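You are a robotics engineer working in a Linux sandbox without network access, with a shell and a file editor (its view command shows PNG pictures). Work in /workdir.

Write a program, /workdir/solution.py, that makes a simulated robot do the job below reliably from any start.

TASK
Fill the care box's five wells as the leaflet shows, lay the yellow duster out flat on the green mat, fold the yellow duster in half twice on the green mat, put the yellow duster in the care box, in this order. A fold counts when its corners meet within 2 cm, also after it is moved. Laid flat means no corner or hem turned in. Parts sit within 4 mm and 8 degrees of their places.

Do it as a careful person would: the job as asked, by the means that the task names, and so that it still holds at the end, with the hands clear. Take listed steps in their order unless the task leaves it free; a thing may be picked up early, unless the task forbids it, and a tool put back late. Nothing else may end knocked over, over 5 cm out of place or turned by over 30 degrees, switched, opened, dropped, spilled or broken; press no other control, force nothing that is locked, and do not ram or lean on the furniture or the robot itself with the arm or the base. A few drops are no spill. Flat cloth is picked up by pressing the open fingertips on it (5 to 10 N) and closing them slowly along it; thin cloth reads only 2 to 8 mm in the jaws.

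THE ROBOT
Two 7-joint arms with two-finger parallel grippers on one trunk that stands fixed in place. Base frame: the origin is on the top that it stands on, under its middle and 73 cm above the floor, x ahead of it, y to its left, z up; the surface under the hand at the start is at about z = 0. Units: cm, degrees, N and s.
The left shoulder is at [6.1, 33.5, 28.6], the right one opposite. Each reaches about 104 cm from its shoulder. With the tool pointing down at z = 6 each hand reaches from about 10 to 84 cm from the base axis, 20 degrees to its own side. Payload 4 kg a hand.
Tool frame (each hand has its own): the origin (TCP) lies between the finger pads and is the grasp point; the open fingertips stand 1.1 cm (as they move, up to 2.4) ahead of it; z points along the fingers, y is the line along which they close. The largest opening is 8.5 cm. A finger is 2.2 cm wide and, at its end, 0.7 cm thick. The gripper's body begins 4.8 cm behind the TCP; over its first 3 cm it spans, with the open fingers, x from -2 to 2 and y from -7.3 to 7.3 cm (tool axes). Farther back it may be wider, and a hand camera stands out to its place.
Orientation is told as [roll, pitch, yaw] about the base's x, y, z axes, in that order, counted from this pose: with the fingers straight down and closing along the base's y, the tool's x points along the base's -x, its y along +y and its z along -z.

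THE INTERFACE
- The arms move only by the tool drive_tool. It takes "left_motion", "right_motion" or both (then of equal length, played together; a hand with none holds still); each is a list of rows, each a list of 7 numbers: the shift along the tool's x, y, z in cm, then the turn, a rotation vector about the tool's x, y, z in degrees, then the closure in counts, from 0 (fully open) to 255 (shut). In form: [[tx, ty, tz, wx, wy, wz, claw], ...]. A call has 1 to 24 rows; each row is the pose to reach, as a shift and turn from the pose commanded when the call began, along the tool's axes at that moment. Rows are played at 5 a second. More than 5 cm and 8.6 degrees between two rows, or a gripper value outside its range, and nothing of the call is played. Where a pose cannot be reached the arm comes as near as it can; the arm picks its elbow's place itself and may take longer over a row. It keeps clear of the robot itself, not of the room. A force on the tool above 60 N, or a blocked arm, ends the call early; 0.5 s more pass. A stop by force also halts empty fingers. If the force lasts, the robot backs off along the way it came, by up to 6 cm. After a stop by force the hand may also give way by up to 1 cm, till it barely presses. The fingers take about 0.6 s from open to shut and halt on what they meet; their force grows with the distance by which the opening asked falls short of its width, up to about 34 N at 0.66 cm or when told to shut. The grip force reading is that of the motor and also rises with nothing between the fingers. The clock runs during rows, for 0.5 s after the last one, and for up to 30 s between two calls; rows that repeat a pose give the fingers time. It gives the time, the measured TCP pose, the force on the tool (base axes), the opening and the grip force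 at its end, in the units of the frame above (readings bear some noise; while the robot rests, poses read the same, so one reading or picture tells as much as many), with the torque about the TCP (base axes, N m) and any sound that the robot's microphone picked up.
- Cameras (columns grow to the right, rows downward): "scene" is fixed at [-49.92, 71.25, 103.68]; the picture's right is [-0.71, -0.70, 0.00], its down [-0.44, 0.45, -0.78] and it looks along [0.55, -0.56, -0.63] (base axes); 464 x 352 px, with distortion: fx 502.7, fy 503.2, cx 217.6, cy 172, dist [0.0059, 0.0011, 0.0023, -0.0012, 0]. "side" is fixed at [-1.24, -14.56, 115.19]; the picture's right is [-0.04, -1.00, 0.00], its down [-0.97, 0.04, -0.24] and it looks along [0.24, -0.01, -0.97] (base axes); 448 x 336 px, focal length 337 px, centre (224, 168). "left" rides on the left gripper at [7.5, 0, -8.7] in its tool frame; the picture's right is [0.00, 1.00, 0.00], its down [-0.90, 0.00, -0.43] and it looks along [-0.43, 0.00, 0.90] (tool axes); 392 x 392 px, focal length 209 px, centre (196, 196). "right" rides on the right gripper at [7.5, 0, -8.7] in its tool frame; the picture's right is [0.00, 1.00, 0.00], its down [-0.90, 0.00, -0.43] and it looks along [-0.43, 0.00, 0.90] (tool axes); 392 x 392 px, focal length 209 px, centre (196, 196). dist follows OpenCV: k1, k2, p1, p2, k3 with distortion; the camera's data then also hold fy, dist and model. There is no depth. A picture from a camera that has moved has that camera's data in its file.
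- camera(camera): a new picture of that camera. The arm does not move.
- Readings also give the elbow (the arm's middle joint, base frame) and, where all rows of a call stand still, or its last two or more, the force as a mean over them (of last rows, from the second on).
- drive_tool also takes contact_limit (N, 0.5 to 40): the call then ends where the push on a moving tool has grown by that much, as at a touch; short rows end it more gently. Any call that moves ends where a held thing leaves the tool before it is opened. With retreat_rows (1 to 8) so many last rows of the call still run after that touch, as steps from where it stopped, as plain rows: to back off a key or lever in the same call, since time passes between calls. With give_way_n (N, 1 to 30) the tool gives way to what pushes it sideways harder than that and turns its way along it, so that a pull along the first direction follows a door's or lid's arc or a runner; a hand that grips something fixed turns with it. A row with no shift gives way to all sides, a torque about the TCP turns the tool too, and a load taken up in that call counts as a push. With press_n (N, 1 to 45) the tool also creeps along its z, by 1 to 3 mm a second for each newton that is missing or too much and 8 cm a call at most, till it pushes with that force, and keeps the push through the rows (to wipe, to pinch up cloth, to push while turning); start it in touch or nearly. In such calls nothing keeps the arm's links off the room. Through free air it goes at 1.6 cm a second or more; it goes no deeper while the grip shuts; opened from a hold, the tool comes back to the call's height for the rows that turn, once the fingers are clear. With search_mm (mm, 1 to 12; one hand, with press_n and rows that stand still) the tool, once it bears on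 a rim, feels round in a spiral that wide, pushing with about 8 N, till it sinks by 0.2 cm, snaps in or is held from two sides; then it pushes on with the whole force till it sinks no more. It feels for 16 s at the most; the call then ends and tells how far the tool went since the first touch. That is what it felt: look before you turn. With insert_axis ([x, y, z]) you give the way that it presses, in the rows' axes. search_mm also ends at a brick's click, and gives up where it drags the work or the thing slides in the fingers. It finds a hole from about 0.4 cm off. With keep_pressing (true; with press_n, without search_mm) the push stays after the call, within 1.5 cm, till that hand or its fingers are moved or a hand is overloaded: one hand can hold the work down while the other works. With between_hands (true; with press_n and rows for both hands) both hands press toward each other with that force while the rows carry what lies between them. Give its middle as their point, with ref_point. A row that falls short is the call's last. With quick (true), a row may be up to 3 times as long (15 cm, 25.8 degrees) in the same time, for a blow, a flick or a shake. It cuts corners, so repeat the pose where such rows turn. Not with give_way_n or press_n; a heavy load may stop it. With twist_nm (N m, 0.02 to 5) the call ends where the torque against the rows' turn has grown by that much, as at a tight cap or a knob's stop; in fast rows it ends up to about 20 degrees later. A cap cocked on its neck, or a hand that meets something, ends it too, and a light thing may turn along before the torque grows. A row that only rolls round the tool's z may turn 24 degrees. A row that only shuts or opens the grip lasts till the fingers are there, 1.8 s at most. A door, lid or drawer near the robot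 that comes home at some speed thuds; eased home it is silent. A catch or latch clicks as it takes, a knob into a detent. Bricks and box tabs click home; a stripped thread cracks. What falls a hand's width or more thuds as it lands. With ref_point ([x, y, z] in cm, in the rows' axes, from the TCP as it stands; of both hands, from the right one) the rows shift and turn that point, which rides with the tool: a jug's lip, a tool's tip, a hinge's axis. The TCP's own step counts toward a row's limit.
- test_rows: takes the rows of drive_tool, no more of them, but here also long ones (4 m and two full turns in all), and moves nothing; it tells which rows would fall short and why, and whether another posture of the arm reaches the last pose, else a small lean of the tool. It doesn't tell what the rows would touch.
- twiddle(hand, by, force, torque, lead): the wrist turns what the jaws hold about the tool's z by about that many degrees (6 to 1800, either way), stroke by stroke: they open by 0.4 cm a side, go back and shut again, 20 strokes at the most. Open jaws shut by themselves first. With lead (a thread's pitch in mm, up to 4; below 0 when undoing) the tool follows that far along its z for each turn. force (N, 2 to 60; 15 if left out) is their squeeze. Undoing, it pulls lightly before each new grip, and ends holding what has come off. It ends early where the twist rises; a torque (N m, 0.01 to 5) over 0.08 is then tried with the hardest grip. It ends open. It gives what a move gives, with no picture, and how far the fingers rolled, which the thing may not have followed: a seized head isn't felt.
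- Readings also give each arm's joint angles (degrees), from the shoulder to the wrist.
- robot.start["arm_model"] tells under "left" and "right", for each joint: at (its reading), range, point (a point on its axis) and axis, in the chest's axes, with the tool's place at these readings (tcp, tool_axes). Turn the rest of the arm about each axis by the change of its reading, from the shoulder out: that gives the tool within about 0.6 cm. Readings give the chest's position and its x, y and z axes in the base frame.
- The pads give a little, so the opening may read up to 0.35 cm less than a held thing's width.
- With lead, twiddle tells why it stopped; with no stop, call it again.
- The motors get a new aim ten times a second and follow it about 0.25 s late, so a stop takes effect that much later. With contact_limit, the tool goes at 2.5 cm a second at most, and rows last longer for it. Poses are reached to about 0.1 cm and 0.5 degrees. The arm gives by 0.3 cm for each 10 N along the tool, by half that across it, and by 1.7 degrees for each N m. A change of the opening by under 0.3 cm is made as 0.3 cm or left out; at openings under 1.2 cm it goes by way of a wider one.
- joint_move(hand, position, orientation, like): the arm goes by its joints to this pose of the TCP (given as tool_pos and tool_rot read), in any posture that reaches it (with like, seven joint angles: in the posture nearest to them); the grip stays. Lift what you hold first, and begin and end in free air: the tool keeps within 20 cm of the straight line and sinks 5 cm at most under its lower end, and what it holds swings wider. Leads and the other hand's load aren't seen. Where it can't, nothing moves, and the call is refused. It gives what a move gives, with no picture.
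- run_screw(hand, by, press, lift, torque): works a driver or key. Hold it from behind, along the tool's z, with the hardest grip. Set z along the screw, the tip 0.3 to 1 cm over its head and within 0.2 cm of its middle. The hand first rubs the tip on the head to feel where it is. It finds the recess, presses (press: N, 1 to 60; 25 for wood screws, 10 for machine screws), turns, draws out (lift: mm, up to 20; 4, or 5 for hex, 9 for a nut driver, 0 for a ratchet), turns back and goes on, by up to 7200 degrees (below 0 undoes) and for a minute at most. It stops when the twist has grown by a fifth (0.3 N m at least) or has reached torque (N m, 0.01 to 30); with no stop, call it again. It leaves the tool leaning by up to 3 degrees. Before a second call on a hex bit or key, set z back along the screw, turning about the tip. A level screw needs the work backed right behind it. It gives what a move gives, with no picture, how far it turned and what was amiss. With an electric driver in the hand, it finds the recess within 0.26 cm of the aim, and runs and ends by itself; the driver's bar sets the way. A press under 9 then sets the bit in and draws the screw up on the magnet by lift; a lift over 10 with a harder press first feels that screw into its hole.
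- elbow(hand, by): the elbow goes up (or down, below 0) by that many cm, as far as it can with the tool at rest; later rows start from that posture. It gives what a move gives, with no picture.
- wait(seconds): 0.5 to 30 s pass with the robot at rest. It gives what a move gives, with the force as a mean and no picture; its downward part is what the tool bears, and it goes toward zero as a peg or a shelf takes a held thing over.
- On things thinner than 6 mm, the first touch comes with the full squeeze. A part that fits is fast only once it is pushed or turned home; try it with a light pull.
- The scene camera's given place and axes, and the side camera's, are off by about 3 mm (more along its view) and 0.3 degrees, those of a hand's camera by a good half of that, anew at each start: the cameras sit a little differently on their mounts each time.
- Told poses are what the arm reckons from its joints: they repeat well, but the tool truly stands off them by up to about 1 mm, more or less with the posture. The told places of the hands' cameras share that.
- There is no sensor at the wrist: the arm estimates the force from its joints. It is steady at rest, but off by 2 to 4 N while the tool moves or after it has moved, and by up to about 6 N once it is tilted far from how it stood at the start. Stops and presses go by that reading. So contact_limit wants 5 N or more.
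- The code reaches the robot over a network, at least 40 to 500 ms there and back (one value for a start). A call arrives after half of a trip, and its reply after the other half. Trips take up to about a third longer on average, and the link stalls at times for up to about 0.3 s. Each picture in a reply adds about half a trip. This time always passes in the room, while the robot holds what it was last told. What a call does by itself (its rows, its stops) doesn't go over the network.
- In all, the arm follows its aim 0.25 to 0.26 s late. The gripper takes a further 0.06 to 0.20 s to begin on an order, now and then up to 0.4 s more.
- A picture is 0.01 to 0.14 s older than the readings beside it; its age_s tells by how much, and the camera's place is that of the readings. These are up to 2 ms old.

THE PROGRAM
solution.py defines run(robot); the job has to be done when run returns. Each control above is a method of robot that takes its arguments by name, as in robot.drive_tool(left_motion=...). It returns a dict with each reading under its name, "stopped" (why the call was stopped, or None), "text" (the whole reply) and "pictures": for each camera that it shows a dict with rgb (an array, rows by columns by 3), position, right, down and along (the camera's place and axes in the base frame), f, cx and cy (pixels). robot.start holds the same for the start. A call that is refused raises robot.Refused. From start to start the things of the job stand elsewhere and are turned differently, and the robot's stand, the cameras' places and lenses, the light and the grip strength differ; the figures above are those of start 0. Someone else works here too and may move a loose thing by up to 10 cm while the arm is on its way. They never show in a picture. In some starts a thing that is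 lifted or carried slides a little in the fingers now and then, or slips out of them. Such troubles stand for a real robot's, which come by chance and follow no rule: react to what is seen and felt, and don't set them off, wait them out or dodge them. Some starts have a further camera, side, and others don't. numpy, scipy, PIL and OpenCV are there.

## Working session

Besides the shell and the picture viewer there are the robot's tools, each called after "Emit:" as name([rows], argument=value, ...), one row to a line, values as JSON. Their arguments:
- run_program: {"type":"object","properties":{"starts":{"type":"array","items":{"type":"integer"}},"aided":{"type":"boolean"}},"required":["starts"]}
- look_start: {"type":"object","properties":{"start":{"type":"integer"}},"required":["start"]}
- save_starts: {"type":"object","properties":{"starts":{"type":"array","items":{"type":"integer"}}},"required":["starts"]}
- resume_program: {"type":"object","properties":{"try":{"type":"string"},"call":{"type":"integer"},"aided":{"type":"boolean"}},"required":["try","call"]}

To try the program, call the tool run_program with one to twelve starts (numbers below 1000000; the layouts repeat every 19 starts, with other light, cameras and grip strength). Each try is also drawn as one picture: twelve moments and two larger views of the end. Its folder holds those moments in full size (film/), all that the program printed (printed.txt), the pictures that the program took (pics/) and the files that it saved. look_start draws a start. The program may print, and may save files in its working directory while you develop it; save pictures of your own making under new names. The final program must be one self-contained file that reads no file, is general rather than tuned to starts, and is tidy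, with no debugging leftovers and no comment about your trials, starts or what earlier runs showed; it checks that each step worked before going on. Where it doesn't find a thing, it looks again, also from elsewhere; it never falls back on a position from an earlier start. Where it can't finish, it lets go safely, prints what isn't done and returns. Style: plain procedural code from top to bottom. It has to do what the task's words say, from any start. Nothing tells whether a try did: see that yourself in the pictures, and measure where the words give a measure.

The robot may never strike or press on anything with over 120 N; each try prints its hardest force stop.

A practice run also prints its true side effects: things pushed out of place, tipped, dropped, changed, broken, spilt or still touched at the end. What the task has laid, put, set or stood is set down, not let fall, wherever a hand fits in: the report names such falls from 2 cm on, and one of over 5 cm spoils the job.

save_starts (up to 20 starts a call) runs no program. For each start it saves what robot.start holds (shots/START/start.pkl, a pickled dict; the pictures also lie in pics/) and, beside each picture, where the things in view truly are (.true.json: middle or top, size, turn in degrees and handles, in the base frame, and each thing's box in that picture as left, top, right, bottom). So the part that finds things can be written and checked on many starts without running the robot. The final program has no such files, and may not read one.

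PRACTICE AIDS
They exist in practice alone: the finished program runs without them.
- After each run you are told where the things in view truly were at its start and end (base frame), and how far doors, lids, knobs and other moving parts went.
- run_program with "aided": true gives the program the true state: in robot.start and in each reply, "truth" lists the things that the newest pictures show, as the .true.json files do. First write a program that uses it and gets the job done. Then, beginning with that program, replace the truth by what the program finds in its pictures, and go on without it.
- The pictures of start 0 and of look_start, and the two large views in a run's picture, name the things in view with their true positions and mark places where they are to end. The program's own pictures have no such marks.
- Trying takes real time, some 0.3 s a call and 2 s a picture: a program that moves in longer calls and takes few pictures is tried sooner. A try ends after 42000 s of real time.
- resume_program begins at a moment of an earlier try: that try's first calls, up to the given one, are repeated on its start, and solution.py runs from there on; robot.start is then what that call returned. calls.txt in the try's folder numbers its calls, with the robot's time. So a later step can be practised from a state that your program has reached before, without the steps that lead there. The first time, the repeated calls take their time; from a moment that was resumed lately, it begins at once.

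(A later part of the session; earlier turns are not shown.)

```bash
cd /workdir && cat s/parts.py
```

```text
# ---------------------------------------------------------------- planning a part's move

def body(name, middle, axes):
    return middle + SKINS[name, 0.8][0] @ axes.T


def obstacles(but=None):
    """Points on what a hand must keep off: the robot's feet and mast, the box, the leaflet and the other parts."""
    points = [ring(ORIGIN, 4.8, z) for z in (2, 5)] + [frame([-2.5, 0], 0, 17.5, 5, z) for z in (8, 11)]
    points += [ring([-0.3 * z, 0], 2.5, 10 + z, 8) for z in range(0, 50, 3)]
    points += [ring(s, 6.0, z, 24) for s in SHOULDER.values() for z in range(2, 36, 2)]
    centre, yaw = S['box']
    points += [frame(centre, yaw, BOX_LENGTH - d, BOX_WIDTH - d, BOX_RIM, 0.5) for d in (0, 2 * BOX_WALL)]
    points += [frame(centre + WELL_ROW * way(yaw), yaw, INSERT_WIDTH, BOX_WIDTH - 2, WELL_TOP)]
    points += [body(name, pose[:3], part_axes(pose)[0])[::2] for name, pose in S['parts'].items() if name != but]
    return np.vstack(points + [leaflet()])


def leaflet():
    return in_box([[15 + 0.35 * z, y, z] for y in range(-26, 17, 3) for z in range(3, 28, 3)])


def in_box(points):
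    centre, yaw = S['box']
    return centre + np.asarray(points, float) @ turn(UP, yaw).T


def well_mouth(index):
    return in_box([WELL_ROW, (*WELLS, SLOT)[index][0], WELL_TOP])


def clearance(p, R, gap, points):
    """Least distance from the points and the table to the fingers, the gripper, its camera and the wrist."""
    q = (points[np.linalg.norm(points - p + 12 * R[:, 2], axis=1) < 24] - p) @ R
    q[:, 1] = np.abs(q[:, 1])
    tip = np.interp(gap, [4, 8.5], [TIP, 1.1])
    boxes = np.array([[-1.1, gap / 2, tip - 3.8, 1.1, gap / 2 + 0.75, tip],
                      [-1.4, gap / 2, -4.8, 1.4, gap / 2 + 2.6, tip - 3.4],
                      [-2, 0, -9, 2, 7.3, -4.8], [-4.2, 0, -WRIST, 4.2, 4.6, -7.8], [0, 0, -14, 10.5, 3, -7.2]])
    outside = np.maximum(boxes[:, None, :3] - q, q - boxes[:, None, 3:])
    apart = np.linalg.norm(np.maximum(outside, 0), axis=2) + np.minimum(outside.max(axis=2), 0)
    above_table = p[2] + np.minimum(boxes[2:, :3] * R[2], boxes[2:, 3:] * R[2]).sum(axis=1).min() - 0.6
    return float(np.min(apart - [[0], [0.2], [0.5], [1], [1]], initial=min(5, above_table)))


def hand_cost(hand, p, R, gap, points, need):
    """What speaks against going straight down to a pose; infinite if the hand cannot."""
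    reach = min(slack(hand, p + z * UP, R) for z in (0, 12))
    room = min(clearance(p + z * UP, R, gap, points) for z in (0, 3, 9)) if reach >= 0 else -1
    if room < need:
        return np.inf
    wrist = p - WRIST * R[:, 2]
    crossing = max(0, 32 - dist(wrist, SHOULDER[other(hand)]))
    return 4 * max(0, 3 - reach) + 15 * max(0, need + 1 - room) + 0.04 * abs(posture(hand, p, R)[0][6]) + 2 * crossing


def stands(name, pose):
    up = part_axes(pose)[0, 2, 2]
    return (abs(up) if name == 'cork' else up) > 0.97


def grips(name, pose, tilt):
    """Tool poses that grip a part as it stands or lies, each with the width that the jaws span."""
    size, A = PARTS[name]['size'], part_axes(pose)[0]
    on_end = abs(A[2, 2]) > 0.97
    if name == 'cork':
        lines = [(heading(A[:, k]) + s, size[k]) for k in (0, 1) for s in (90, -90) if abs(A[2, k]) < 0.5]
    else:
        lines = [(pose[3] + a, size[0]) for a in range(0, 360, 15 if on_end else 180)]
    if abs(A[2, 2]) < 0.2 and size[2] < 7.5:
        lines += [(pose[3] + a, size[2]) for a in (90, -90)]
    below = 1.15 * np.cos(np.radians(tilt)) + 1.1 * abs(np.sin(np.radians(tilt)))
    found = []
    for yaw, width in lines:
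        if on_end:
            pad = pose[:3] + (PARTS[name]['bare'] + below - size[2] / 2) * UP
        else:
            pad = pose[:3] + 0.5 * A[:, 2] * (name != 'cork' and abs(way(yaw) @ A[:, 2]) > 0.1)
            pad[2] = max(pad[2] - 0.2, floor_under(pad[None])[0] + 0.35 + below)
        found.append((pad - (TIP - 1.15) * downward(yaw, tilt)[:, 2], downward(yaw, tilt), width))
    return found


def staging_spot():
    return at(S['mat'][0], MAT_TOP) - turn(UP, S['mat'][1]) @ [6, 11, 0]


def raising_costs(name, points):
    """For a part that lies on the mat with its top toward each heading: what speaks against gripping it to stand it up."""
    p = staging_spot() + 2.8 * UP
    costs = np.array([min(hand_cost(hand, p, downward(a + 180, 50), 6, points, 0.3) for hand in HANDS)
                      for a in range(0, 360, 15)])
    costs = np.minimum(costs, np.roll(costs, 12)) if name == 'cork' else costs
    return np.maximum(costs, np.maximum(np.roll(costs, 1), np.roll(costs, -1)) / 2)


def best_put(hand, name, hold, goal, points, raising=None):
    """The cheapest (cost, pose) in which a hand sets a held part down: in a well, or standing or lying on the mat."""
    offset, relative, width = hold
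    upright = np.degrees(np.arctan2(relative[0, 2], -relative[2, 2]))
    upright = wrap(2 * upright) / 2 if name == 'cork' else upright
    if abs(relative[1, 2]) > 0.5:
        tilts = (0,) if goal == 'lie' else ()
    else:
        tilts = (wrap(upright + 90), wrap(upright - 90)) if goal == 'lie' else (upright,)
    foot = at(well_mouth(goal), BOX_WALL) if isinstance(goal, int) else staging_spot()
    best = (np.inf, None)
    for tilt in (t for t in tilts if abs(t) < 61):
        for yaw in range(0, 360, 15):
            R = downward(S['box'][1] + yaw, tilt)
            A = R @ relative
            askance = abs(A[:, 0] @ way(S['box'][1] + 90)) * (name == 'cork')
            if isinstance(goal, int) and askance > 0.1:
                continue
            cost = 0.5 * abs(tilt) + 0.3 * max(0, -tilt)
            cost += raising[round(heading(A[:, 2]) / 15) % 24] if goal == 'lie' else 6 * askance
            p = foot + half_height(name, A[None])[0] * UP - R @ offset
            if cost < best[0]:
                best = min(best, (cost + hand_cost(hand, p, R, width + 0.9, points, 0.1), (p, R)), key=lambda b: b[0])
    return best


def plan_moves(name, index, spare, need):
    """Ways to bring a part into its well, or a step nearer to that by way of the mat; the best first."""
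    pose, points = S['parts'][name], obstacles(name)
    A, upright = part_axes(pose)[0], stands(name, pose)
    goals = {index: 0, 'stand': 30} if upright else {'stand': 0, 'lie': 60}
    raising = None if upright else raising_costs(name, points)
    plans = []
    for tilt in (0, 10, -10, 20, -20, 30, -30, 40, -40, 50, -50, 60):
        if upright and len(plans) > 5 and 0.7 * abs(tilt) > sorted(plan['cost'] for plan in plans)[2]:
            break
        for hand in HANDS:
            takes = [(hand_cost(hand, p, R, min(width + spare, 8.5), points, need), p, R, width)
                     for p, R, width in grips(name, pose, tilt)]
            for cost, p, R, width in sorted(takes, key=lambda take: take[0])[:2 if len(takes) > 6 else 6]:
                hold = ((pose[:3] - p) @ R, R.T @ A, width)
                for goal, detour in goals.items() if cost < np.inf else ():
                    more, put = best_put(hand, name, hold, goal, points, raising)
                    if more < np.inf:
                        plans.append(dict(cost=cost + more + detour + 0.2 * abs(tilt), hand=hand, tilt=tilt, goal=goal,
                                          take=(p, R), put=put, hold=hold, gap=min(width + spare, 8.5)))
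                    if more < 20 and cost < 20:
                        break
    return sorted(plans, key=lambda plan: plan['cost'])


def carry_way(name, plan, lead):
    """Waypoints for the loaded hand, as low as is clear of everything; lead is the arm's way to the part."""
    hand, (offset, relative, width) = plan['hand'], plan['hold']
    points = obstacles(name)
    tree, load = spatial.cKDTree(points), body(name, offset, relative)[::3]
    choices = sorted(((rise, bow) for rise in np.arange(2.5, 15, 1.25) for bow in (0, 6, -6, 12, -12, 20, -20)),
                     key=lambda c: c[0] + 0.2 * abs(c[1]))
    refusals = 0
    for rise, bow in choices:
        z = max(plan['take'][0][2], plan['put'][0][2]) + rise
        ends = raised(plan['take'], z), raised(plan['put'], z)
        for p, R in route(hand, *ends, bow, 24)[::-1]:
            carried = p + load @ R.T
            if (carried[:, 2].min() < 1.5 or tree.query(carried, distance_upper_bound=1.3)[0].min() < 1.3
                    or slack(hand, p, R) < -1 or clearance(p, R, width, points) < 0.8):
                break
        else:
            path = [ends[0]] + route(hand, *ends, bow)
            if reachable(hand, lead + path + [plan['put']]):
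                return path
            refusals += 1
            if refusals == 4:
                break
    return None


def hover(hand, pose):
    """Goes by the joints to a place well above a pose. Returns whether the arm did."""
    return any(repose(hand, raised(pose, z)) for z in (26, 22, 18))


def choose_move(name, index):
    """The best plan for a part that the arm can follow, with the other hand parked. Where it has no way, it goes by its joints."""
    for by_joints, spare, need in ((False, 2.2, 0.3), (True, 2.2, 0.3), (False, 1.0, -0.4), (True, 1.0, -0.4)):
        failures = {hand: 0 for hand in HANDS}
        for plan in plan_moves(name, index, spare, need):
            hand = plan['hand']
            if failures[hand] < 4:
                park(other(hand))
                if by_joints:
                    move({hand: [raised(S['aim'][hand], 26)]})
                    lead = hover(hand, plan['take']) and reachable(hand, [plan['take']]) and [plan['take']]
                else:
                    lead = free_way(hand, plan['take'])
                plan['way'] = lead and carry_way(name, plan, lead)
                log('PLAN', name, hand, plan['goal'], 'cost %.0f tilt %d w %.1f' % (plan['cost'], plan['tilt'], plan['hold'][2]), plan['take'][0], round(lean_and_yaw(plan['take'][1])[1]), round(lean_and_yaw(plan['put'][1])[1]), by_joints, bool(lead), plan['way'] and plan['way'][4][0])  #D
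                if plan['way'] or lead and by_joints:
                    return plan
                failures[hand] += 1
    return None


# ---------------------------------------------------------------- looking round

def view(hand, eye, yaw=0):
    """A picture from a hand's camera at about eye, or None if the arm does not get there."""
    pose = eye_pose(hand, eye, yaw)
    if pose is None:
        return None
    if dist(S['aim'][other(hand)][0], pose[0]) < 36:
        park(other(hand))
    return picture(hand, 'view') if travel(hand, pose) else None


def views_of(place, height):
    """Pictures of a place from several sides, one at a time."""
    for side, yaw in ((0, 0), (12, 30), (-12, -30), (0, -70), (0, 70)):
        eye = np.array([max(place[0] + 8, 24), place[1] + side, height])
        for hand in sorted(HANDS, key=lambda h: abs(dist(eye, SHOULDER[h]) - 45)):
            pic = view(hand, eye, yaw)
            if pic:
                yield pic
                break


def search_part(name, place):
    """Looks for a part round a place, then all over the table, and notes where it and the loose ones near it are."""
    box = S['box'][0]
    for centre, height in ((place, 32), (box - [22, 0, 0], 44), (box - [22, -30, 0], 44), (box - [8, 24, 0], 44)):
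        pics = []
        for pic in views_of(centre, height):
            pics.append(pic)
            pose = find_part(name, pics) if len(pics) > 1 else None
            if pose is not None:
                S['parts'][name] = pose
                told(name)  #D
                for near in set(S['parts']) - S['seated'] - {name}:
                    pose = find_part(near, pics, S['parts'][near], 9, 0.45)
                    S['parts'][near] = S['parts'][near] if pose is None else pose
                return
            if len(pics) == 3:
                break
    raise Failed(f'the {name} is nowhere to be seen')


def first_look():
    """Finds the mat and the box. Returns the pictures."""
    pics = []
    for x, shift in ((36, 0), (30, 14), (42, -14)):
        move({h: [(np.array([x, measured(h)[0][1] + shift, 40.0]), S['aim'][h][1])] for h in HANDS}, hold=1)
        pics += [picture(hand, 'first') for hand in HANDS]
        S['mat'], S['box'] = find_mat(pics), find_box(pics)
        if S['mat'] and S['box']:
            return pics
    raise Failed('the mat or the box is nowhere to be seen')


def read_leaflet():
    """The well for each part, in the order of work. The sizes tell all but the two pots, whose order the leaflet shows."""
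    for eye in ([0, -18, 30], [-2, -10, 30], [2, -20, 27]):
        R = downward(S['box'][1] + 180, -15)
        move({'right': [(in_box(eye) - R @ EYE, R)]}, hold=1)
        pic = picture('right', 'leaflet')
        sheet = cover(pic, in_box([[15 + 0.35 * z, y, z] for y in (-25, 0) for z in (1, 25)])) & (pic['open'] > 0)
        tone = pic['tone']
        paper = np.median(tone[sheet & (tone[..., 1] >= np.percentile(tone[sheet][:, 1], 70))], axis=0)
        red, blue = ((tone - paper) @ np.float32(tint) for tint in ([1, -1, 0], [0, -1, 1]))
        spots = [blur(sheet * shade, 3) for shade in (-red - np.abs(blue), np.minimum(blue, -2 * red))]
        (_, green, _, at_green), (_, slate, _, at_blue) = (cv2.minMaxLoc(spot) for spot in spots)
        apart = np.subtract(at_green, at_blue)
        log('leaflet', green, slate, at_green, at_blue)  #D
        if min(green, slate) > 0.04 and 2 * abs(apart[1]) < abs(apart[0]) < 60:
            pots = ('green pot', 'blue pot')[::1 if apart[0] * (pic['right'] @ way(S['box'][1] + 90)) > 0 else -1]
            return {'jar': 1, 'bottle': 0, pots[0]: 2, pots[1]: 3, 'cork': 4}
    raise Failed('the leaflet cannot be read')


def survey(pics):
    """Brings both arms to their working posture and finds the parts."""
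    move({'right': [(at(S['aim']['right'][0] - [10, 0, 0], 38), downward(180))]})
    for hand, y in (('right', -25), ('left', 15)):
        pose = eye_pose(hand, np.array([31, y, 46]), 0)
        if not repose(hand, pose):
            park(other(hand))
            repose(hand, pose)
        pics.append(picture(hand, 'survey'))
    poses = {name: find_part(name, pics) for name in PARTS}
    S['parts'] = {name: pose for name, pose in poses.items() if pose is not None}
    for name in S['parts']: told(name)  #D
    for name in set(PARTS) - set(S['parts']):
        search_part(name, in_box([-22, -8, 0]))


# ---------------------------------------------------------------- filling the wells

def take_part(name, plan):
    """Checks from close by that the part is where planned, and grips it. Returns whether the hand holds it."""
    hand, (p, R), width = plan['hand'], plan['take'], plan['hold'][2]
    was = S['parts'][name]
    travel(hand, raised(plan['take'], was[2] + half_height(name, part_axes(was))[0] + 5))
    stay([hand], [0])
    pic = picture(hand, 'over_' + name[:3])
    pose = find_part(name, [pic], was, 13, 0.4)
    if pose is None or abs(wrap(pose[4] - was[4])) > 35:
        log('NOT THERE', name, was, pose)  #D
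        search_part(name, was)
        return False
    if was[4] % 90:
        pose = climb(lambda guesses: rate(name, [pic], guesses)[0], was, [0.4, 0.4, 0, 5, 0, 0], 3)[0]
    S['parts'][name] = pose
    told(name)  #D
    p, R, spanned = min(grips(name, pose, plan['tilt']), key=lambda grip: np.linalg.norm(grip[1] - R))
    if dist(pose, was) > 0.9 or spanned != width or np.linalg.norm(R - plan['take'][1]) > 0.35:
        log('MOVED', name, was, pose)  #D
        return False
    plan['take'], plan['hold'] = (p, R), ((pose[:3] - p) @ R, R.T @ part_axes(pose)[0], width)
    settle(hand, (at(p, S['aim'][hand][0][2]), R, claw(plan['gap'])))
    if move({hand: [(p, R)]}, step=0.5, contact_limit=10):
        stay([hand], [claw(width + 0.8), SHUT, SHUT])
        show(hand, 'gripped')  #D
        if abs(reading(hand, 'finger_gap') - width) < 0.5:
            return True
    let_go(hand, plan['gap'])
    return False


def let_go(hand, gap):
    stay([hand], [claw(gap)] * 6, [0, 0, 1.5, 4, 7, 10])


def holds_part(hand, width):
    return reading(hand, 'finger_gap') > width - 0.7


def set_down(hand, pose, width):
    p, R = pose
    move({hand: [(p + 1.5 * UP, R)]}, step=2.5, hold=1)
    move({hand: [(p - 0.8 * UP, R)]}, step=0.25, contact_limit=6)
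    show(hand, 'staged')  #D
    let_go(hand, width + 1.6)


def set_on_mat(name, plan):
    (p, R), (offset, relative, width) = plan['put'], plan['hold']
    set_down(plan['hand'], plan['put'], width)
    A = R @ relative
    tilt = 90 * round(np.degrees(np.arccos(np.clip(A[2, 2], -1, 1))) / 90)
    if tilt == 90:
        angles = [heading(A[:, 2]), 90, 90 * (name == 'cork' and abs(A[2, 1]) > 0.7)]
    else:
        angles = [heading(A[:, 0]) * (name == 'cork'), 0, 0]
    S['parts'][name] = resting(name, np.array([[*(p + R @ offset), *angles]]))[0]


def refit_box(pic, hidden=False):
    """Notes the box's place from a close picture. Returns its pose (x, y, yaw, rise), or None if it is not there."""
    for name in S['seated']:
        pose = S['parts'][name]
        hidden = hidden | cover(pic, body(name, pose[:3], 1.1 * part_axes(pose)[0]))
    box, contrast = fit_box(pic, [*S['box'][0][:2], S['box'][1]], 0.5, hidden)
    log('box', box, 'contrast %.2f' % contrast, (true('care box') or {}).get('centre'))  #D
    if contrast < 0.35:
        return None
    S['box'] = at(box, 0), float(box[2])
    return box


def seat(name, index):
    return np.array([*at(well_mouth(index), BOX_WALL + PARTS[name]['size'][2] / 2), S['box'][1], 0, 0])


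def aim_at_well(name, plan):
    """The pose that sets the held part's foot in its well's mouth, from one picture of both; None if the box has gone."""
    hand, (offset, relative, width) = plan['hand'], plan['hold']
    p, R = measured(hand)
    pic = picture(hand, 'held_' + name[:3])
    box = refit_box(pic, cover(pic, p + body(name, offset, 1.15 * relative) @ R.T))
    if box is None:
        return None
    middle, A = fit_held(name, pic, p + R @ offset + box[3] * UP, R @ relative, R)
    axis = A[:, 2] * np.sign(A[2, 2])
    foot = (middle - axis * PARTS[name]['size'][2] / 2 - p) @ R
    log('held', S['guess'])  #D
    if axis[2] < np.cos(np.radians(2.5)):
        R = turn(np.cross(axis, UP), np.degrees(np.arccos(axis[2]))) @ R
    if name == 'cork':
        R = turn(UP, wrap(2 * (box[2] - heading(A[:, 0]))) / 2) @ R
    return well_mouth(plan['goal']) + box[3] * UP - R @ foot, R


def insert(name, plan):
    """Lowers a held part into its well, feeling round for the mouth if it meets the rim. Returns whether it is in."""
    hand, (p, R), width = plan['hand'], plan['put'], plan['hold'][2]
    depth = WELL_TOP - BOX_WALL
    probes = 0.15 * np.array([i * way(0) + j * way(60) for i in range(-4, 5) for j in range(-2, 3)])
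    probes = probes[np.argsort(np.linalg.norm(probes * [1, 1.6, 0], axis=1))]
    for height, tries in ((4, 9), (2.5, 9), (5, 23)):
        settle(hand, (p + (depth + height) * UP, R))
        target = holds_part(hand, width) and aim_at_well(name, plan)
        if not target:
            return False
        mouth, R = target
        p = mouth - depth * UP
        for probe in probes[:tries] @ turn(UP, lean_and_yaw(R)[1]).T:
            settle(hand, (mouth + probe + 0.8 * UP, R), step=1.5)
            t = true(NAMES[name]); log('probe', probe, t and np.array(t['centre']) - true('care box')['centre'] - [WELL_ROW, (*WELLS, SLOT)[plan['goal']][0], 0])  #D
            move({hand: [(p + probe - 0.5 * UP, R)]}, step=0.25, contact_limit=6)
            sunk = mouth[2] - measured(hand)[0][2]
            log('sunk %.2f' % sunk, reading(hand, 'wrist_force'))  #D
            if not holds_part(hand, width):
                return False
            if sunk > 1.2:
                return True
            stay([hand], [SHUT], [0.6])
    return False


def move_part(name, index):
    """One grip's worth of bringing a part to its well."""
    plan = choose_move(name, index)
    if plan is None:
        search_part(name, S['parts'][name])
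        plan = choose_move(name, index)
    if plan is None:
        raise Failed(f'no hand can take the {name} where it is')
    hand, width = plan['hand'], plan['hold'][2]
    if not take_part(name, plan):
        return
    if plan['way']:
        move({hand: [raised(S['aim'][hand], plan['way'][0][0][2])] + plan['way'][1:]}, step=2.5)
    else:
        move({hand: [raised(S['aim'][hand], 26)]}, step=2.5)
        if not hover(hand, plan['put']):
            return set_down(hand, plan['take'], width)
    if holds_part(hand, width) and plan['goal'] == index and insert(name, plan):
        let_go(hand, width + 0.9)
        S['parts'][name] = seat(name, index)
        S['seated'].add(name)
    elif not holds_part(hand, width):
        log('LOST', name)  #D
        place = measured(hand)[0]
        let_go(hand, 8.5)
        search_part(name, place)
    elif plan['goal'] == index:
        put_back(name, plan)
    else:
        set_on_mat(name, plan)


def put_back(name, plan):
    """Stands a part that would not go in on the mat, and finds the box anew."""
    hand = plan['hand']
    plan['take'], plan['put'] = S['aim'][hand], best_put(hand, name, plan['hold'], 'stand', obstacles(name))[1]
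    move({hand: [raised(plan['take'], 20)] + route(hand, raised(plan['take'], 20), raised(plan['put'], 20))}, step=2.5)
    set_on_mat(name, plan)
    for pic in views_of(S['box'][0] - [8, 0, 0], 44):
        box = find_box([pic])
        if box:
            S['box'] = box
            return
    raise Failed('the box is nowhere to be seen')


def unseated(wells):
    """The parts that no picture shows standing in their wells."""
    doubtful = set(wells)
    for count, pic in enumerate(views_of(in_box([WELL_ROW + 4, 0, 0]), 32)):
        refit_box(pic)
        for name in list(doubtful):
            gain, seen = rate(name, [pic], seat(name, wells[name]) + np.outer([0, 2.2], np.eye(6)[2]))
            log('seat', name, gain, seen)  #D
            if gain[0] > max(2 + 0.2 * seen[0], 0.9 * gain[1]):
                doubtful.remove(name)
        if not doubtful or count == 2:
            break
    return doubtful


def fill_wells():
    pics = first_look()
    wells = read_leaflet()
    survey(pics)
    for _ in range(2):
        for name, index in wells.items():
            for _ in range(12):
                if name not in S['seated']:
                    move_part(name, index)
            if name not in S['seated']:
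                raise Failed(f'the {name} does not go into its well')
        S['seated'] -= unseated(wells)
        if len(S['seated']) == len(wells):
            return
        for name in set(wells) - S['seated']:
            search_part(name, S['parts'][name])
    raise Failed('a part does not stay in its well')
```

```bash
cd /workdir && cat dev/mock2.py dev/fv.py dev/pm.py dev/t2.py; cat s/vision.py; cat s/places.py
```

```text
"""kinematic stand-in with crude rendering of box and parts"""
import sys, os, pickle, json, time, numpy as np, cv2
G={'__name__':'sol'}; exec(compile(open('/workdir/solution.py').read(),'/workdir/solution.py','exec'),G); globals().update({k:v for k,v in G.items() if not k.startswith('__')})
class Refused(Exception): pass
COL=dict(white=(225,220,210),gold=(200,160,50),amber=(150,75,25),black=(45,45,48),sage=(125,165,150),blue=(90,115,170))
class Mock:
    Refused=Refused
    def __init__(s,n,slip):
        s.start=pickle.load(open(f'/workdir/shots/{n%19}/start.pkl','rb')); s.rng=np.random.default_rng(n); s.slip=slip
        T={}
        for c in s.start['pictures']:
            for t in json.load(open(f'/workdir/shots/{n%19}/pics/000_{c}.true.json'))['things']: T[t['name']+str('top' in t)]=t
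        s.mat=np.array(T['green matTrue']['top']); s.box=at(T['care boxFalse']['centre'],0)
        s.parts={k:[np.array(T[v+'False']['centre']),turn(UP,T[v+'False']['yaw']+90)] for k,v in NAMES.items()}
        s.pose={h:(np.array(s.start[h+'_tool_pos']),Rot.from_euler('xyz',s.start[h+'_tool_rot'],degrees=True).as_matrix()@ZERO_POSE) for h in HANDS}
        s.t=0; s.gap={h:8.5 for h in HANDS}; s.held=None; s.skin={k:skin(k,0.07) for k in PARTS}
        s.col={k:np.array([COL.get(m) or np.array((200,160,115))*(.45+.8*(hash(tuple((p*5).astype(int)))%97/97)) for p,m in zip(v[0],v[2])]).clip(0,255) for k,v in s.skin.items()}
    def truth(s):
        return [dict(name=NAMES[k],centre=m.round(2),yaw=round(heading(A[:,0])),tilt=round(np.degrees(np.arccos(np.clip(A[2,2],-1,1))))) for k,(m,A) in s.parts.items()]+[dict(name='care box',centre=s.box)]
    def reply(s,stop=None,text=''):
        r=dict(s.start,clock=s.t,pictures={},stopped=stop,text=text,truth=s.truth())
        for h,(p,R) in s.pose.items():
            r[h+'_tool_pos']=p.round(2).tolist(); r[h+'_tool_rot']=Rot.from_matrix(R@ZERO_POSE).as_euler('xyz',degrees=True).tolist(); r[h+'_finger_gap']=s.gap[h]; r[h+'_joint angles']=posture(h,p,R)[0]
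        return r
    def floor(s,m,A,k):
        foot=m-A[:,2]*np.sign(A[2,2])*PARTS[k]['size'][2]/2; l=foot-s.box
        if abs(l[0]+10.1)<4 and abs(l[1])<12.5: return .8 if min(np.hypot(l[0]-WELL_ROW,l[1]-w[0]) for w in (*WELLS,SLOT))<.11 else 3.0
        return .2 if np.abs(m-s.mat)[:2].max()<21 else .8 if abs(l[0])<14 and abs(l[1])<12.5 else 0
    def drive_tool(s,left_motion=None,right_motion=None,**kw):
        stop=None
        for h,m in(('left',left_motion),('right',right_motion)):
            if m is None: continue
            m=np.array(m); assert 1<=len(m)<=24 and m[:,6].min()>=0 and m[:,6].max()<=255
            p,R=s.pose[h]; prev=np.zeros(7)
            for row in m:
                assert np.linalg.norm(row[:3]-prev[:3])<=5,(h,row,prev)
                assert np.degrees((Rot.from_rotvec(prev[3:6],degrees=True).inv()*Rot.from_rotvec(row[3:6],degrees=True)).magnitude())<=8.6,(h,row,prev)
                prev=row; s.t+=.2
                RR=R@Rot.from_rotvec(row[3:6],degrees=True).as_matrix(); pp=p+R@row[:3]
                if not 25<posture(h,pp,RR)[1]<73: print('reach',h,pp.round(1),'t',s.t)
                s.pose[h]=(pp,RR); s.gap[h]=float(np.interp(row[6],[0,100,126.5,229],[8.52,5.24,4.17,0]))
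                if row[6]>250 and s.held is None:
                    for k,(c,A) in s.parts.items():
                        o=(c-pp)@RR
                        if np.linalg.norm(o)<3.6 and abs(o[1])<1: s.held=(h,k,o*[1,0,1],RR.T@A,np.abs(RR[:,1]@A).argmax()); s.t0=s.t; s.drop=s.slip>0 and s.rng.random()<.5
                if s.held and s.held[0]==h:
                    _,k,o,rel,ax=s.held; c,A=s.parts[k]=[pp+RR@o,RR@rel]; under=s.floor(c,A,k)+half_height(k,A[None])[0]-c[2]
                    if row[6]<220: s.held=None; c[2]+=under; under<-1 and print('FALL',k,under); continue
                    s.gap[h]=PARTS[k]['size'][ax]
                    if under>.1 and 'contact_limit' in kw: stop='touch'; break
                    if under>.3: print('RAM',k,under)
                    if s.drop and s.t>s.t0+2.2:
                        s.slip-=1; s.held=None; s.gap[h]=0; stop='left the tool'
                        A=part_axes(np.array([0,0,0,s.rng.uniform(0,360),s.rng.choice([90,90,90,90,180]),s.rng.choice([0,90])]))[0]
                        c=c+s.rng.normal(0,1.5,3); c[2]=s.floor(c,A,k)+half_height(k,A[None])[0]; s.parts[k]=[c,A]; print('slip',k,c.round(1),A[:,2].round(1)); break
        s.t+=.9
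        return s.reply(stop)
    def joint_move(s,hand,position,orientation,like=None):
        s.pose[hand]=(np.array(position),Rot.from_euler('xyz',orientation,degrees=True).as_matrix()@ZERO_POSE); s.t+=8
        return s.reply()
    def test_rows(s,**kw):
        assert all(len(v)<=24 for v in kw.values()); return dict(text='')
    def wait(s,seconds): s.t+=seconds; return s.reply()
    def camera(s,camera):
        s.t+=.3; p,R=s.pose[camera]
        pic=dict(position=p+R@EYE,right=R[:,1],down=R@[-.903,0,-.429],along=R@[-.429,0,.903],f=209.4,cx=196.,cy=196.)
        im=np.zeros((392,392,3),np.uint8); im[:]=(110,85,80)
        def draw(P,col):
            P=P[(P-pic['position'])@pic['along']>2]
            if len(P)>2: cv2.fillConvexPoly(im,cv2.convexHull(((project(pic,P)-.5)*16).astype(np.int32)),col,cv2.LINE_8,4)
        draw(frame(s.mat,0,42,42,.2),(70,125,100))
        draw(np.vstack([frame(s.box,0,28,25,z) for z in (0,3.6)]),(225,190,145))
        draw(frame(s.box+[WELL_ROW,0,0],0,6.2,23.4,3),(100,75,70))
        for a,r in WELLS: draw(ring(s.box+[WELL_ROW,a,0],r,3,40),(50,38,30))
        draw(frame(s.box+[WELL_ROW,SLOT[0],0],0,*SLOT[1:],3),(50,38,30))
        for y,c in ((-18,(70,150,120)),(-20.5,(60,90,160))): draw(s.box+[20,y,14]+ring(ORIGIN,1.2,0)[:,[2,0,1]],c)
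        if hasattr(s,'cloth'): draw(s.cloth,(215,175,40))
        P=np.vstack([m+s.skin[k][0]@A.T for k,(m,A) in s.parts.items()]); C=np.vstack([s.col[k] for k in s.parts])
        ok=~((np.abs(P-s.box-[WELL_ROW,0,0])<[3,12,3]).all(1)); P,C=P[ok],C[ok]
        d=(P-pic['position'])@pic['along']; o=np.argsort(-d); o=o[d[o]>2]; uv=np.floor(project(pic,P[o])).astype(int); ok=((uv>=0)&(uv<391)).all(1); o=o[ok]; uv=uv[ok]
        front=np.vstack([s.skin[k][1]@A.T for k,(m,A) in s.parts.items()])[~((np.abs(np.vstack([m+s.skin[k][0]@A.T for k,(m,A) in s.parts.items()])-s.box-[WELL_ROW,0,0])<[3,12,3]).all(1))]
        f=(front[o]*(pic['position']-P[o])).sum(1)>0; o=o[f]; uv=uv[f]
        lay=np.zeros_like(im); lay[uv[:,1],uv[:,0]]=C[o]; full=cv2.morphologyEx(lay,cv2.MORPH_CLOSE,np.ones((3,3))); lay=np.where(lay.any(2,keepdims=True),lay,full)
        pic['rgb']=cv2.GaussianBlur(np.where(lay.any(2,keepdims=True),lay,im),(0,0),.6)
        return dict(pictures={camera:pic},truth=s.truth(),stopped=None)
if __name__=='__main__':
    n=int(sys.argv[1]); d=f'/tmp/mock/start{n}'; os.system(f'rm -rf {d}; mkdir -p {d}'); os.chdir(d)
    r=Mock(n,int(sys.argv[2])); t0=time.time(); run(r); print(n,'done',round(r.t),'cpu',round(time.time()-t0),{k:(m-r.box).round(1).tolist() for k,(m,A) in r.parts.items()})
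import sys,glob; sys.path.insert(0,'dev')
exec(open('dev/lib1.py').read())
from mont import mont
ims=[];lab=[]
cols=int(sys.argv[2]); sc=float(sys.argv[3]); tags=sys.argv[4].split(','); half=float(sys.argv[5]) if len(sys.argv)>5 else 25
for d in sorted([d for g in sys.argv[1].split('+') for d in glob.glob(g)],key=lambda d:int(d.split('start')[1])):
  for f in sorted(glob.glob(d+'/p[0-9]*.pkl')):
    if not any(t in f.split('/')[-1] for t in tags): continue
    D=pickle.load(open(f,'rb')); t=[t for t in D['truth'] or [] if 'duster' in t['name']]
    pic=D['pic']; m=t[0]['centre'] if t else pic['position']-pic['along']*pic['position'][2]/pic['along'][2]
    im,P=flat_view(pic,m,half,.4); im=im[::-1,::-1].copy()
    im=cv2.resize(im,None,fx=sc,fy=sc,interpolation=cv2.INTER_CUBIC)
    if t:
      for k,c in enumerate(t[0]['own_corners']):
        c=np.array(c); c=pic['position']+(c-pic['position'])*(pic['position'][2]-.4)/(pic['position'][2]-c[2])
        q=(int((P[-1,-1,1]-c[1])/CELL*sc),int((P[-1,-1,0]-c[0])/CELL*sc))
        cv2.circle(im,q,3,[(255,0,0),(0,0,255),(255,0,255),(0,0,0)][k],1)
    ims.append(im); lab.append(d.split('start')[1]+' '+f.split('/')[-1][4:-4])
mont(ims,cols,'v/a.png',1,labels=lab)
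import pickle,glob,sys
sys.path.insert(0,'dev')
from mont import *
def up(p):
    im=p['rgb']
    if im.shape[0]!=im.shape[1]: return im
    ref=np.array([1.,0,0]) if abs(p['along'][2])>0.7 else np.array([0,0,1.])
    v=[-p['down']@ref,p['right']@ref,p['down']@ref,-p['right']@ref]
    return np.rot90(im,int(np.argmax(v)))
if __name__=='__main__':
    cols=int(sys.argv[2]) if len(sys.argv)>2 else 4; sc=float(sys.argv[3]) if len(sys.argv)>3 else 1
    F=[]
    for d in sorted(glob.glob(sys.argv[1])):
        G=sorted(glob.glob(d+'/p[0-9]*.pkl'))
        if len(sys.argv)>4:
            a=sys.argv[4]
            G=eval('G['+a+']') if ':' in a else [G[i] for i in eval(a+',') if i<len(G)] if a[0] in '-0123456789' else [g for g in G if any(t in g.split('/')[-1] for t in a.split(','))]
        F+=G
    P=[pickle.load(open(f,'rb')) for f in F]
    mont([up(p['pic']) for p in P],cols,'v/a.png',scale=sc,labels=[f.split('/')[-2].split('start')[1]+' '+f.split('/')[-1][:-4] for f in F])
import sys; sys.path.insert(0,'dev')
for f in ('motion','vision','places','models'): exec(open(f's/{f}.py').read())
from data import load,NAMES,mont
def prep(f,pic,rd):
    h='left' if np.linalg.norm(pic['position']-rd['left_tool_pos'])<13 else 'right'
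    S['last']=rd
    return study(pic,measured(h),rd[h+'_finger_gap'])
def false(pic):
    M=pic['maps']; col=dict(sage=(120,255,160),blue=(60,90,255),gold=(255,220,0),amber=(255,90,0),white=(200,200,200),black=(90,0,120),cork=(150,100,60),wood=(60,30,60),green=(0,70,0))
    im=sum(M[k][...,None]*np.array(c) for k,c in col.items())*(.3+.7*pic['open'][...,None])
    return np.clip(im,0,255).astype(np.uint8)
# ---------------------------------------------------------------- seeing

def project(pic, points):
    d = np.asarray(points, float) - pic['position']
    depth = np.maximum(d @ pic['along'], 0.5)
    return np.stack([pic['cx'] + pic['f'] * (d @ pic['right']) / depth,
                     pic['cy'] + pic['f'] * (d @ pic['down']) / depth], axis=-1)


def sample(image, uv):
    """Values of an image at a table of picture positions; 0 outside."""
    uv = (uv - 0.5).astype(np.float32)
    return cv2.remap(image, uv[..., 0], uv[..., 1], cv2.INTER_LINEAR)


def blur(image, sigma):
    return cv2.GaussianBlur(image, (0, 0), sigma)


def between(x, low, high, soft):
    return np.clip(np.minimum(x - low, high - x) / soft + 0.5, 0, 1)


def cover(pic, points):
    """The part of a picture that a convex thing with these points covers."""
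    mask = np.zeros(pic['rgb'].shape[:2], np.uint8)
    cv2.fillConvexPoly(mask, cv2.convexHull(project(pic, points).astype(np.int32)), 1)
    return mask > 0


def corners_of(low, high):
    return np.array([[x, y, z] for x in (low[0], high[0]) for y in (low[1], high[1]) for z in (low[2], high[2])])


def study(pic, pose, gap):
    """Adds to a hand camera's picture how much each pixel looks like each material, and where the hand hides the view."""
    rgb = pic['rgb'].astype(np.float32)
    pic['tone'] = tone = np.log(blur(rgb, 0.7) + 8)
    red, blue, light = tone[..., 0] - tone[..., 1], tone[..., 2] - tone[..., 1], tone[..., 1]
    shade = np.clip(70 * np.log(rgb[..., 1] + 8) - 140, 0, 255).astype(np.uint8)
    speckle = blur(cv2.medianBlur(cv2.absdiff(shade, cv2.medianBlur(shade, 7)), 5).astype(np.float32), 1)
    tan = between(blur(red + blue, 1), -0.3, 0.075, 0.06) * between(blur(red - blue, 1), 0.12, 0.8, 0.1)
    gold = between(red, -0.08, 0.47, 0.08) * between(blue, -3, -0.38, 0.12)
    glare = between(red, -0.05, 0.07, 0.04) * between(light, 5.15, 9, 0.2) * np.interp(blue, [-0.25, -0.1, 0.04, 0.08], [1, 0.55, 0.55, 0])
    pic['maps'] = dict(
        sage=between(red, -0.3, -0.06, 0.06) * between(blue, -0.2, 0.09, 0.06),
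        blue=between(blue, 0.095, 0.6, 0.08) * between(red, -0.4, 0.04, 0.06),
        gold=np.maximum(gold, glare).astype(np.float32),
        amber=between(red, 0.33, 1.5, 0.1) * between(blue, -3, -0.24, 0.12),
        white=between(red + blue, -0.16, 0.05, 0.06) * between(red - blue, -0.08, 0.28, 0.08) * between(light, 4.5, 9, 0.4),
        black=between(red, -0.1, 0.1, 0.06) * between(blue, -0.08, 0.16, 0.06) * between(light, 0, 4.9, 0.5),
        cork=tan * between(speckle, 2.6, 99, 1.6) * between(blur(light, 1.5), 4.1, 9, 0.3),
        wood=tan * between(light, 4.7, 9, 0.3),
        green=between(red, -1, -0.25, 0.1) * between(blue, -0.4, 0.05, 0.06))
    tip = np.interp(gap, [4, 8.5], [TIP, 1.1])
    hidden = np.zeros(light.shape, bool)
    for s in (1, -1):
        for low, high in (((-1.2, s * gap / 2, tip - 3.8), (1.2, s * (gap / 2 + 0.9), tip + 0.1)),
                          ((-2, s * (gap / 2 + 0.2), -6), (1.7, s * 7.5, tip - 3.6)), ((-3, 0, -7), (2.2, s * 7.5, -4.8))):
            hidden |= cover(pic, corners_of(low, high) @ pose[1].T + pose[0])
    pic['open'] = (~hidden).astype(np.float32)
    return pic


def climb(score, start, steps, rounds=5):
    """Pattern search for the best of score, which rates a whole table of guesses at once."""
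    best, steps = np.array(start, float), np.array(steps, float)
    free = np.flatnonzero(steps)
    moves = np.zeros((3 ** len(free), len(best)))
    moves[:, free] = np.array(list(np.ndindex(*[3] * len(free)))) - 1
    moves = moves[np.argsort(np.abs(moves).sum(axis=1), kind='stable')]
    moves = moves[np.abs(moves).sum(axis=1) <= 2]
    for _ in range(rounds):
        for _ in range(8):
            values = score(best + moves * steps)
            k = int(np.argmax(values))
            best = best + moves[k] * steps
            if k == 0:
                break
        steps = steps / 2
    return best, float(values[k])


# ---------------------------------------------------------------- finding the mat and the box

MAT_SIDE, MAT_TOP = 42.0, 0.2
BOX_LENGTH, BOX_WIDTH, BOX_RIM, BOX_WALL = 28.0, 25.0, 3.6, 0.8
INSERT_WIDTH = 6.2
WELL_TOP, WELL_ROW = 3.0, -10.11            # height of the wells' mouths; their row, from the box's middle
WELLS = ((9.2, 1.9), (4.0, 2.5), (-1.2, 1.8), (-5.7, 1.8))     # place along the row, radius
SLOT = (-9.8, 4.7, 2.6)                  # place along the row, length, width
ORIGIN = np.zeros(3)


def placed(points, poses):
    """Points of a level thing for each pose (x, y, yaw[, rise])."""
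    c, s = np.cos(np.radians(poses[:, 2:3])), np.sin(np.radians(poses[:, 2:3]))
    x, y, z = points.T
    return np.stack([poses[:, :1] + c * x - s * y, poses[:, 1:2] + s * x + c * y, z + poses[:, 3:].sum(1, keepdims=True)], -1)


def grid(xs, ys, z):
    return np.array([[x, y, z] for x in xs for y in ys], float)


def search_table(pics, material, inside, outside):
    """The pose (x, y, yaw) at which the points inside show the material and those outside do not, and how well."""
    points = np.vstack([inside, outside])
    signs = np.concatenate([np.full(len(inside), 1 / len(inside)), np.full(len(outside), -1 / len(outside))]) / 2
    votes = [blur((2 * pic['maps'][material] - 1) * pic['open'], 1.5) for pic in pics]

    def score(poses):
        world = placed(points, poses)
        return np.clip(sum(sample(v, project(pic, world)) for pic, v in zip(pics, votes)), -1, 1) @ signs

    poses = np.array([[x, y, a] for x in range(16, 66, 3) for y in range(-60, 62, 3) for a in range(-36, 37, 12)], float)
    return max((climb(score, pose, [1.5, 1.5, 4], 4) for pose in poses[np.argsort(-score(poses))[:4]]), key=lambda r: r[1])


def sides_of(loop):
    """The middles of a loop's sides and their outward directions."""
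    outs = np.cross(np.roll(loop, -1, 0) - loop, UP)
    return (loop + np.roll(loop, -1, 0)) / 2, outs / np.linalg.norm(outs, axis=1, keepdims=True)


def fit_edges(pic, tint, edges, pose, step, hidden=False):
    """Shifts a level thing (x, y, yaw, rise) till the tint grows across its edges. Returns its pose and the contrast."""
    points, across = edges
    pose = np.array(pose, float)
    free = cv2.erode(pic['open'] * ~np.asarray(hidden), np.ones((7, 7)), borderValue=0)
    weights = sample(free, project(pic, placed(points, pose[None])))[0]
    pixel = np.linalg.norm(at(pose, 0) - pic['position']) / pic['f']
    for reach in (step, step / 2, 0):
        image = blur(pic['tone'] @ np.float32(tint), max(0.6 * reach / pixel, 0.3))
        gap = max(reach, pixel) * across

        def score(poses):
            a, b = (sample(image, project(pic, placed(points + s * gap, poses))) for s in (1, -1))
            return np.tanh(3 * (a - b)) @ weights / max(weights.sum(), 1)

        size = max(reach / 2, 0.06)
        pose, contrast = climb(score, pose, [size, size, 2 * size, size * (reach < step)], 3)
    return pose, contrast


def clearest(pics, pose):
    """The picture that shows a place best."""
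    return min(pics, key=lambda pic: np.linalg.norm(project(pic, at(pose, 0)) - [pic['cx'], 0.6 * pic['cy']]))


def find_mat(pics):
    inside = np.vstack([frame(ORIGIN, 0, side, side, MAT_TOP, 4) for side in (MAT_SIDE - 3, MAT_SIDE / 2)])
    pose, fit = search_table(pics, 'green', inside, frame(ORIGIN, 0, MAT_SIDE + 3, MAT_SIDE + 3, MAT_TOP, 4))
    points, outs = sides_of(frame(ORIGIN, 0, MAT_SIDE, MAT_SIDE, MAT_TOP))
    pose = fit_edges(clearest(pics, pose), [-1, 1, 0], (points, -outs), [*pose, 0], 0.8)[0]
    return (at(pose, 0), float(pose[2])) if fit > 0.55 else None


def floor_under(points):
    """Height of what lies under points: the table, the mat, the box's floor or its insert."""
    z = np.zeros(len(points))
    for (centre, yaw), low, high, top in ((S['mat'], (-21, -21), (21, 21), MAT_TOP), (S['box'], (-14, -12.5), (14, 12.5), BOX_WALL),
                                          (S['box'], (-14, -12.5), (-7, 12.5), WELL_TOP)):
        local = (points[:, :2] - centre[:2]) @ turn(UP, yaw)[:2, :2]
        z[((local > low) & (local < high)).all(axis=1)] = top
    return z


def fit_box(pic, pose, step, hidden=False):
    """The box's pose (x, y, yaw, rise) from where its pale wood meets the table and the dark insert, and from the wells."""
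    eye = (pic['position'] - at(pose, 0)) @ turn(UP, pose[2])
    wall, facing = sides_of(frame(ORIGIN, 0, BOX_LENGTH, BOX_WIDTH, BOX_RIM, 0.8))
    wall[((eye - wall) * facing).sum(axis=1) > 0, 2] = 0
    insert, outs = sides_of(frame([WELL_ROW, 0], 0, INSERT_WIDTH, BOX_WIDTH - 2 * BOX_WALL, WELL_TOP, 0.6))
    beyond = ((eye - insert) * outs).sum(axis=1) > 0
    insert[beyond, 2] = np.where(outs[beyond, 0] > 0.5, BOX_WALL, BOX_RIM)
    mouths = [ring([WELL_ROW, along], radius, WELL_TOP, 40) for along, radius in WELLS]
    mouths.append(frame([WELL_ROW, SLOT[0]], 0, *SLOT[1:], WELL_TOP, 0.3))
    edges = [(wall, -facing), (insert, outs)] + [sides_of(mouth) for mouth in mouths]
    return fit_edges(pic, [0.5, 0.5, 0], [np.vstack(e) for e in zip(*edges)], [*pose[:3], 0], step, hidden)


def find_box(pics):
    inside = np.vstack([grid(range(-5, 13, 4), range(-10, 11, 4), 1.5),
                        frame(ORIGIN, 0, BOX_LENGTH - BOX_WALL, BOX_WIDTH - BOX_WALL, BOX_RIM, 4)])
    outside = np.vstack([grid((-11.5, -8.5), range(-10, 11, 2), WELL_TOP),
                         frame(ORIGIN, 0, BOX_LENGTH + 4, BOX_WIDTH + 4, 2, 3)])
    pose, fit = search_table(pics, 'wood', inside, outside)
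    pose = fit_box(clearest(pics, pose), pose, 0.7)[0]
    return (at(pose, 0), float(pose[2])) if fit > 0.4 else None
```

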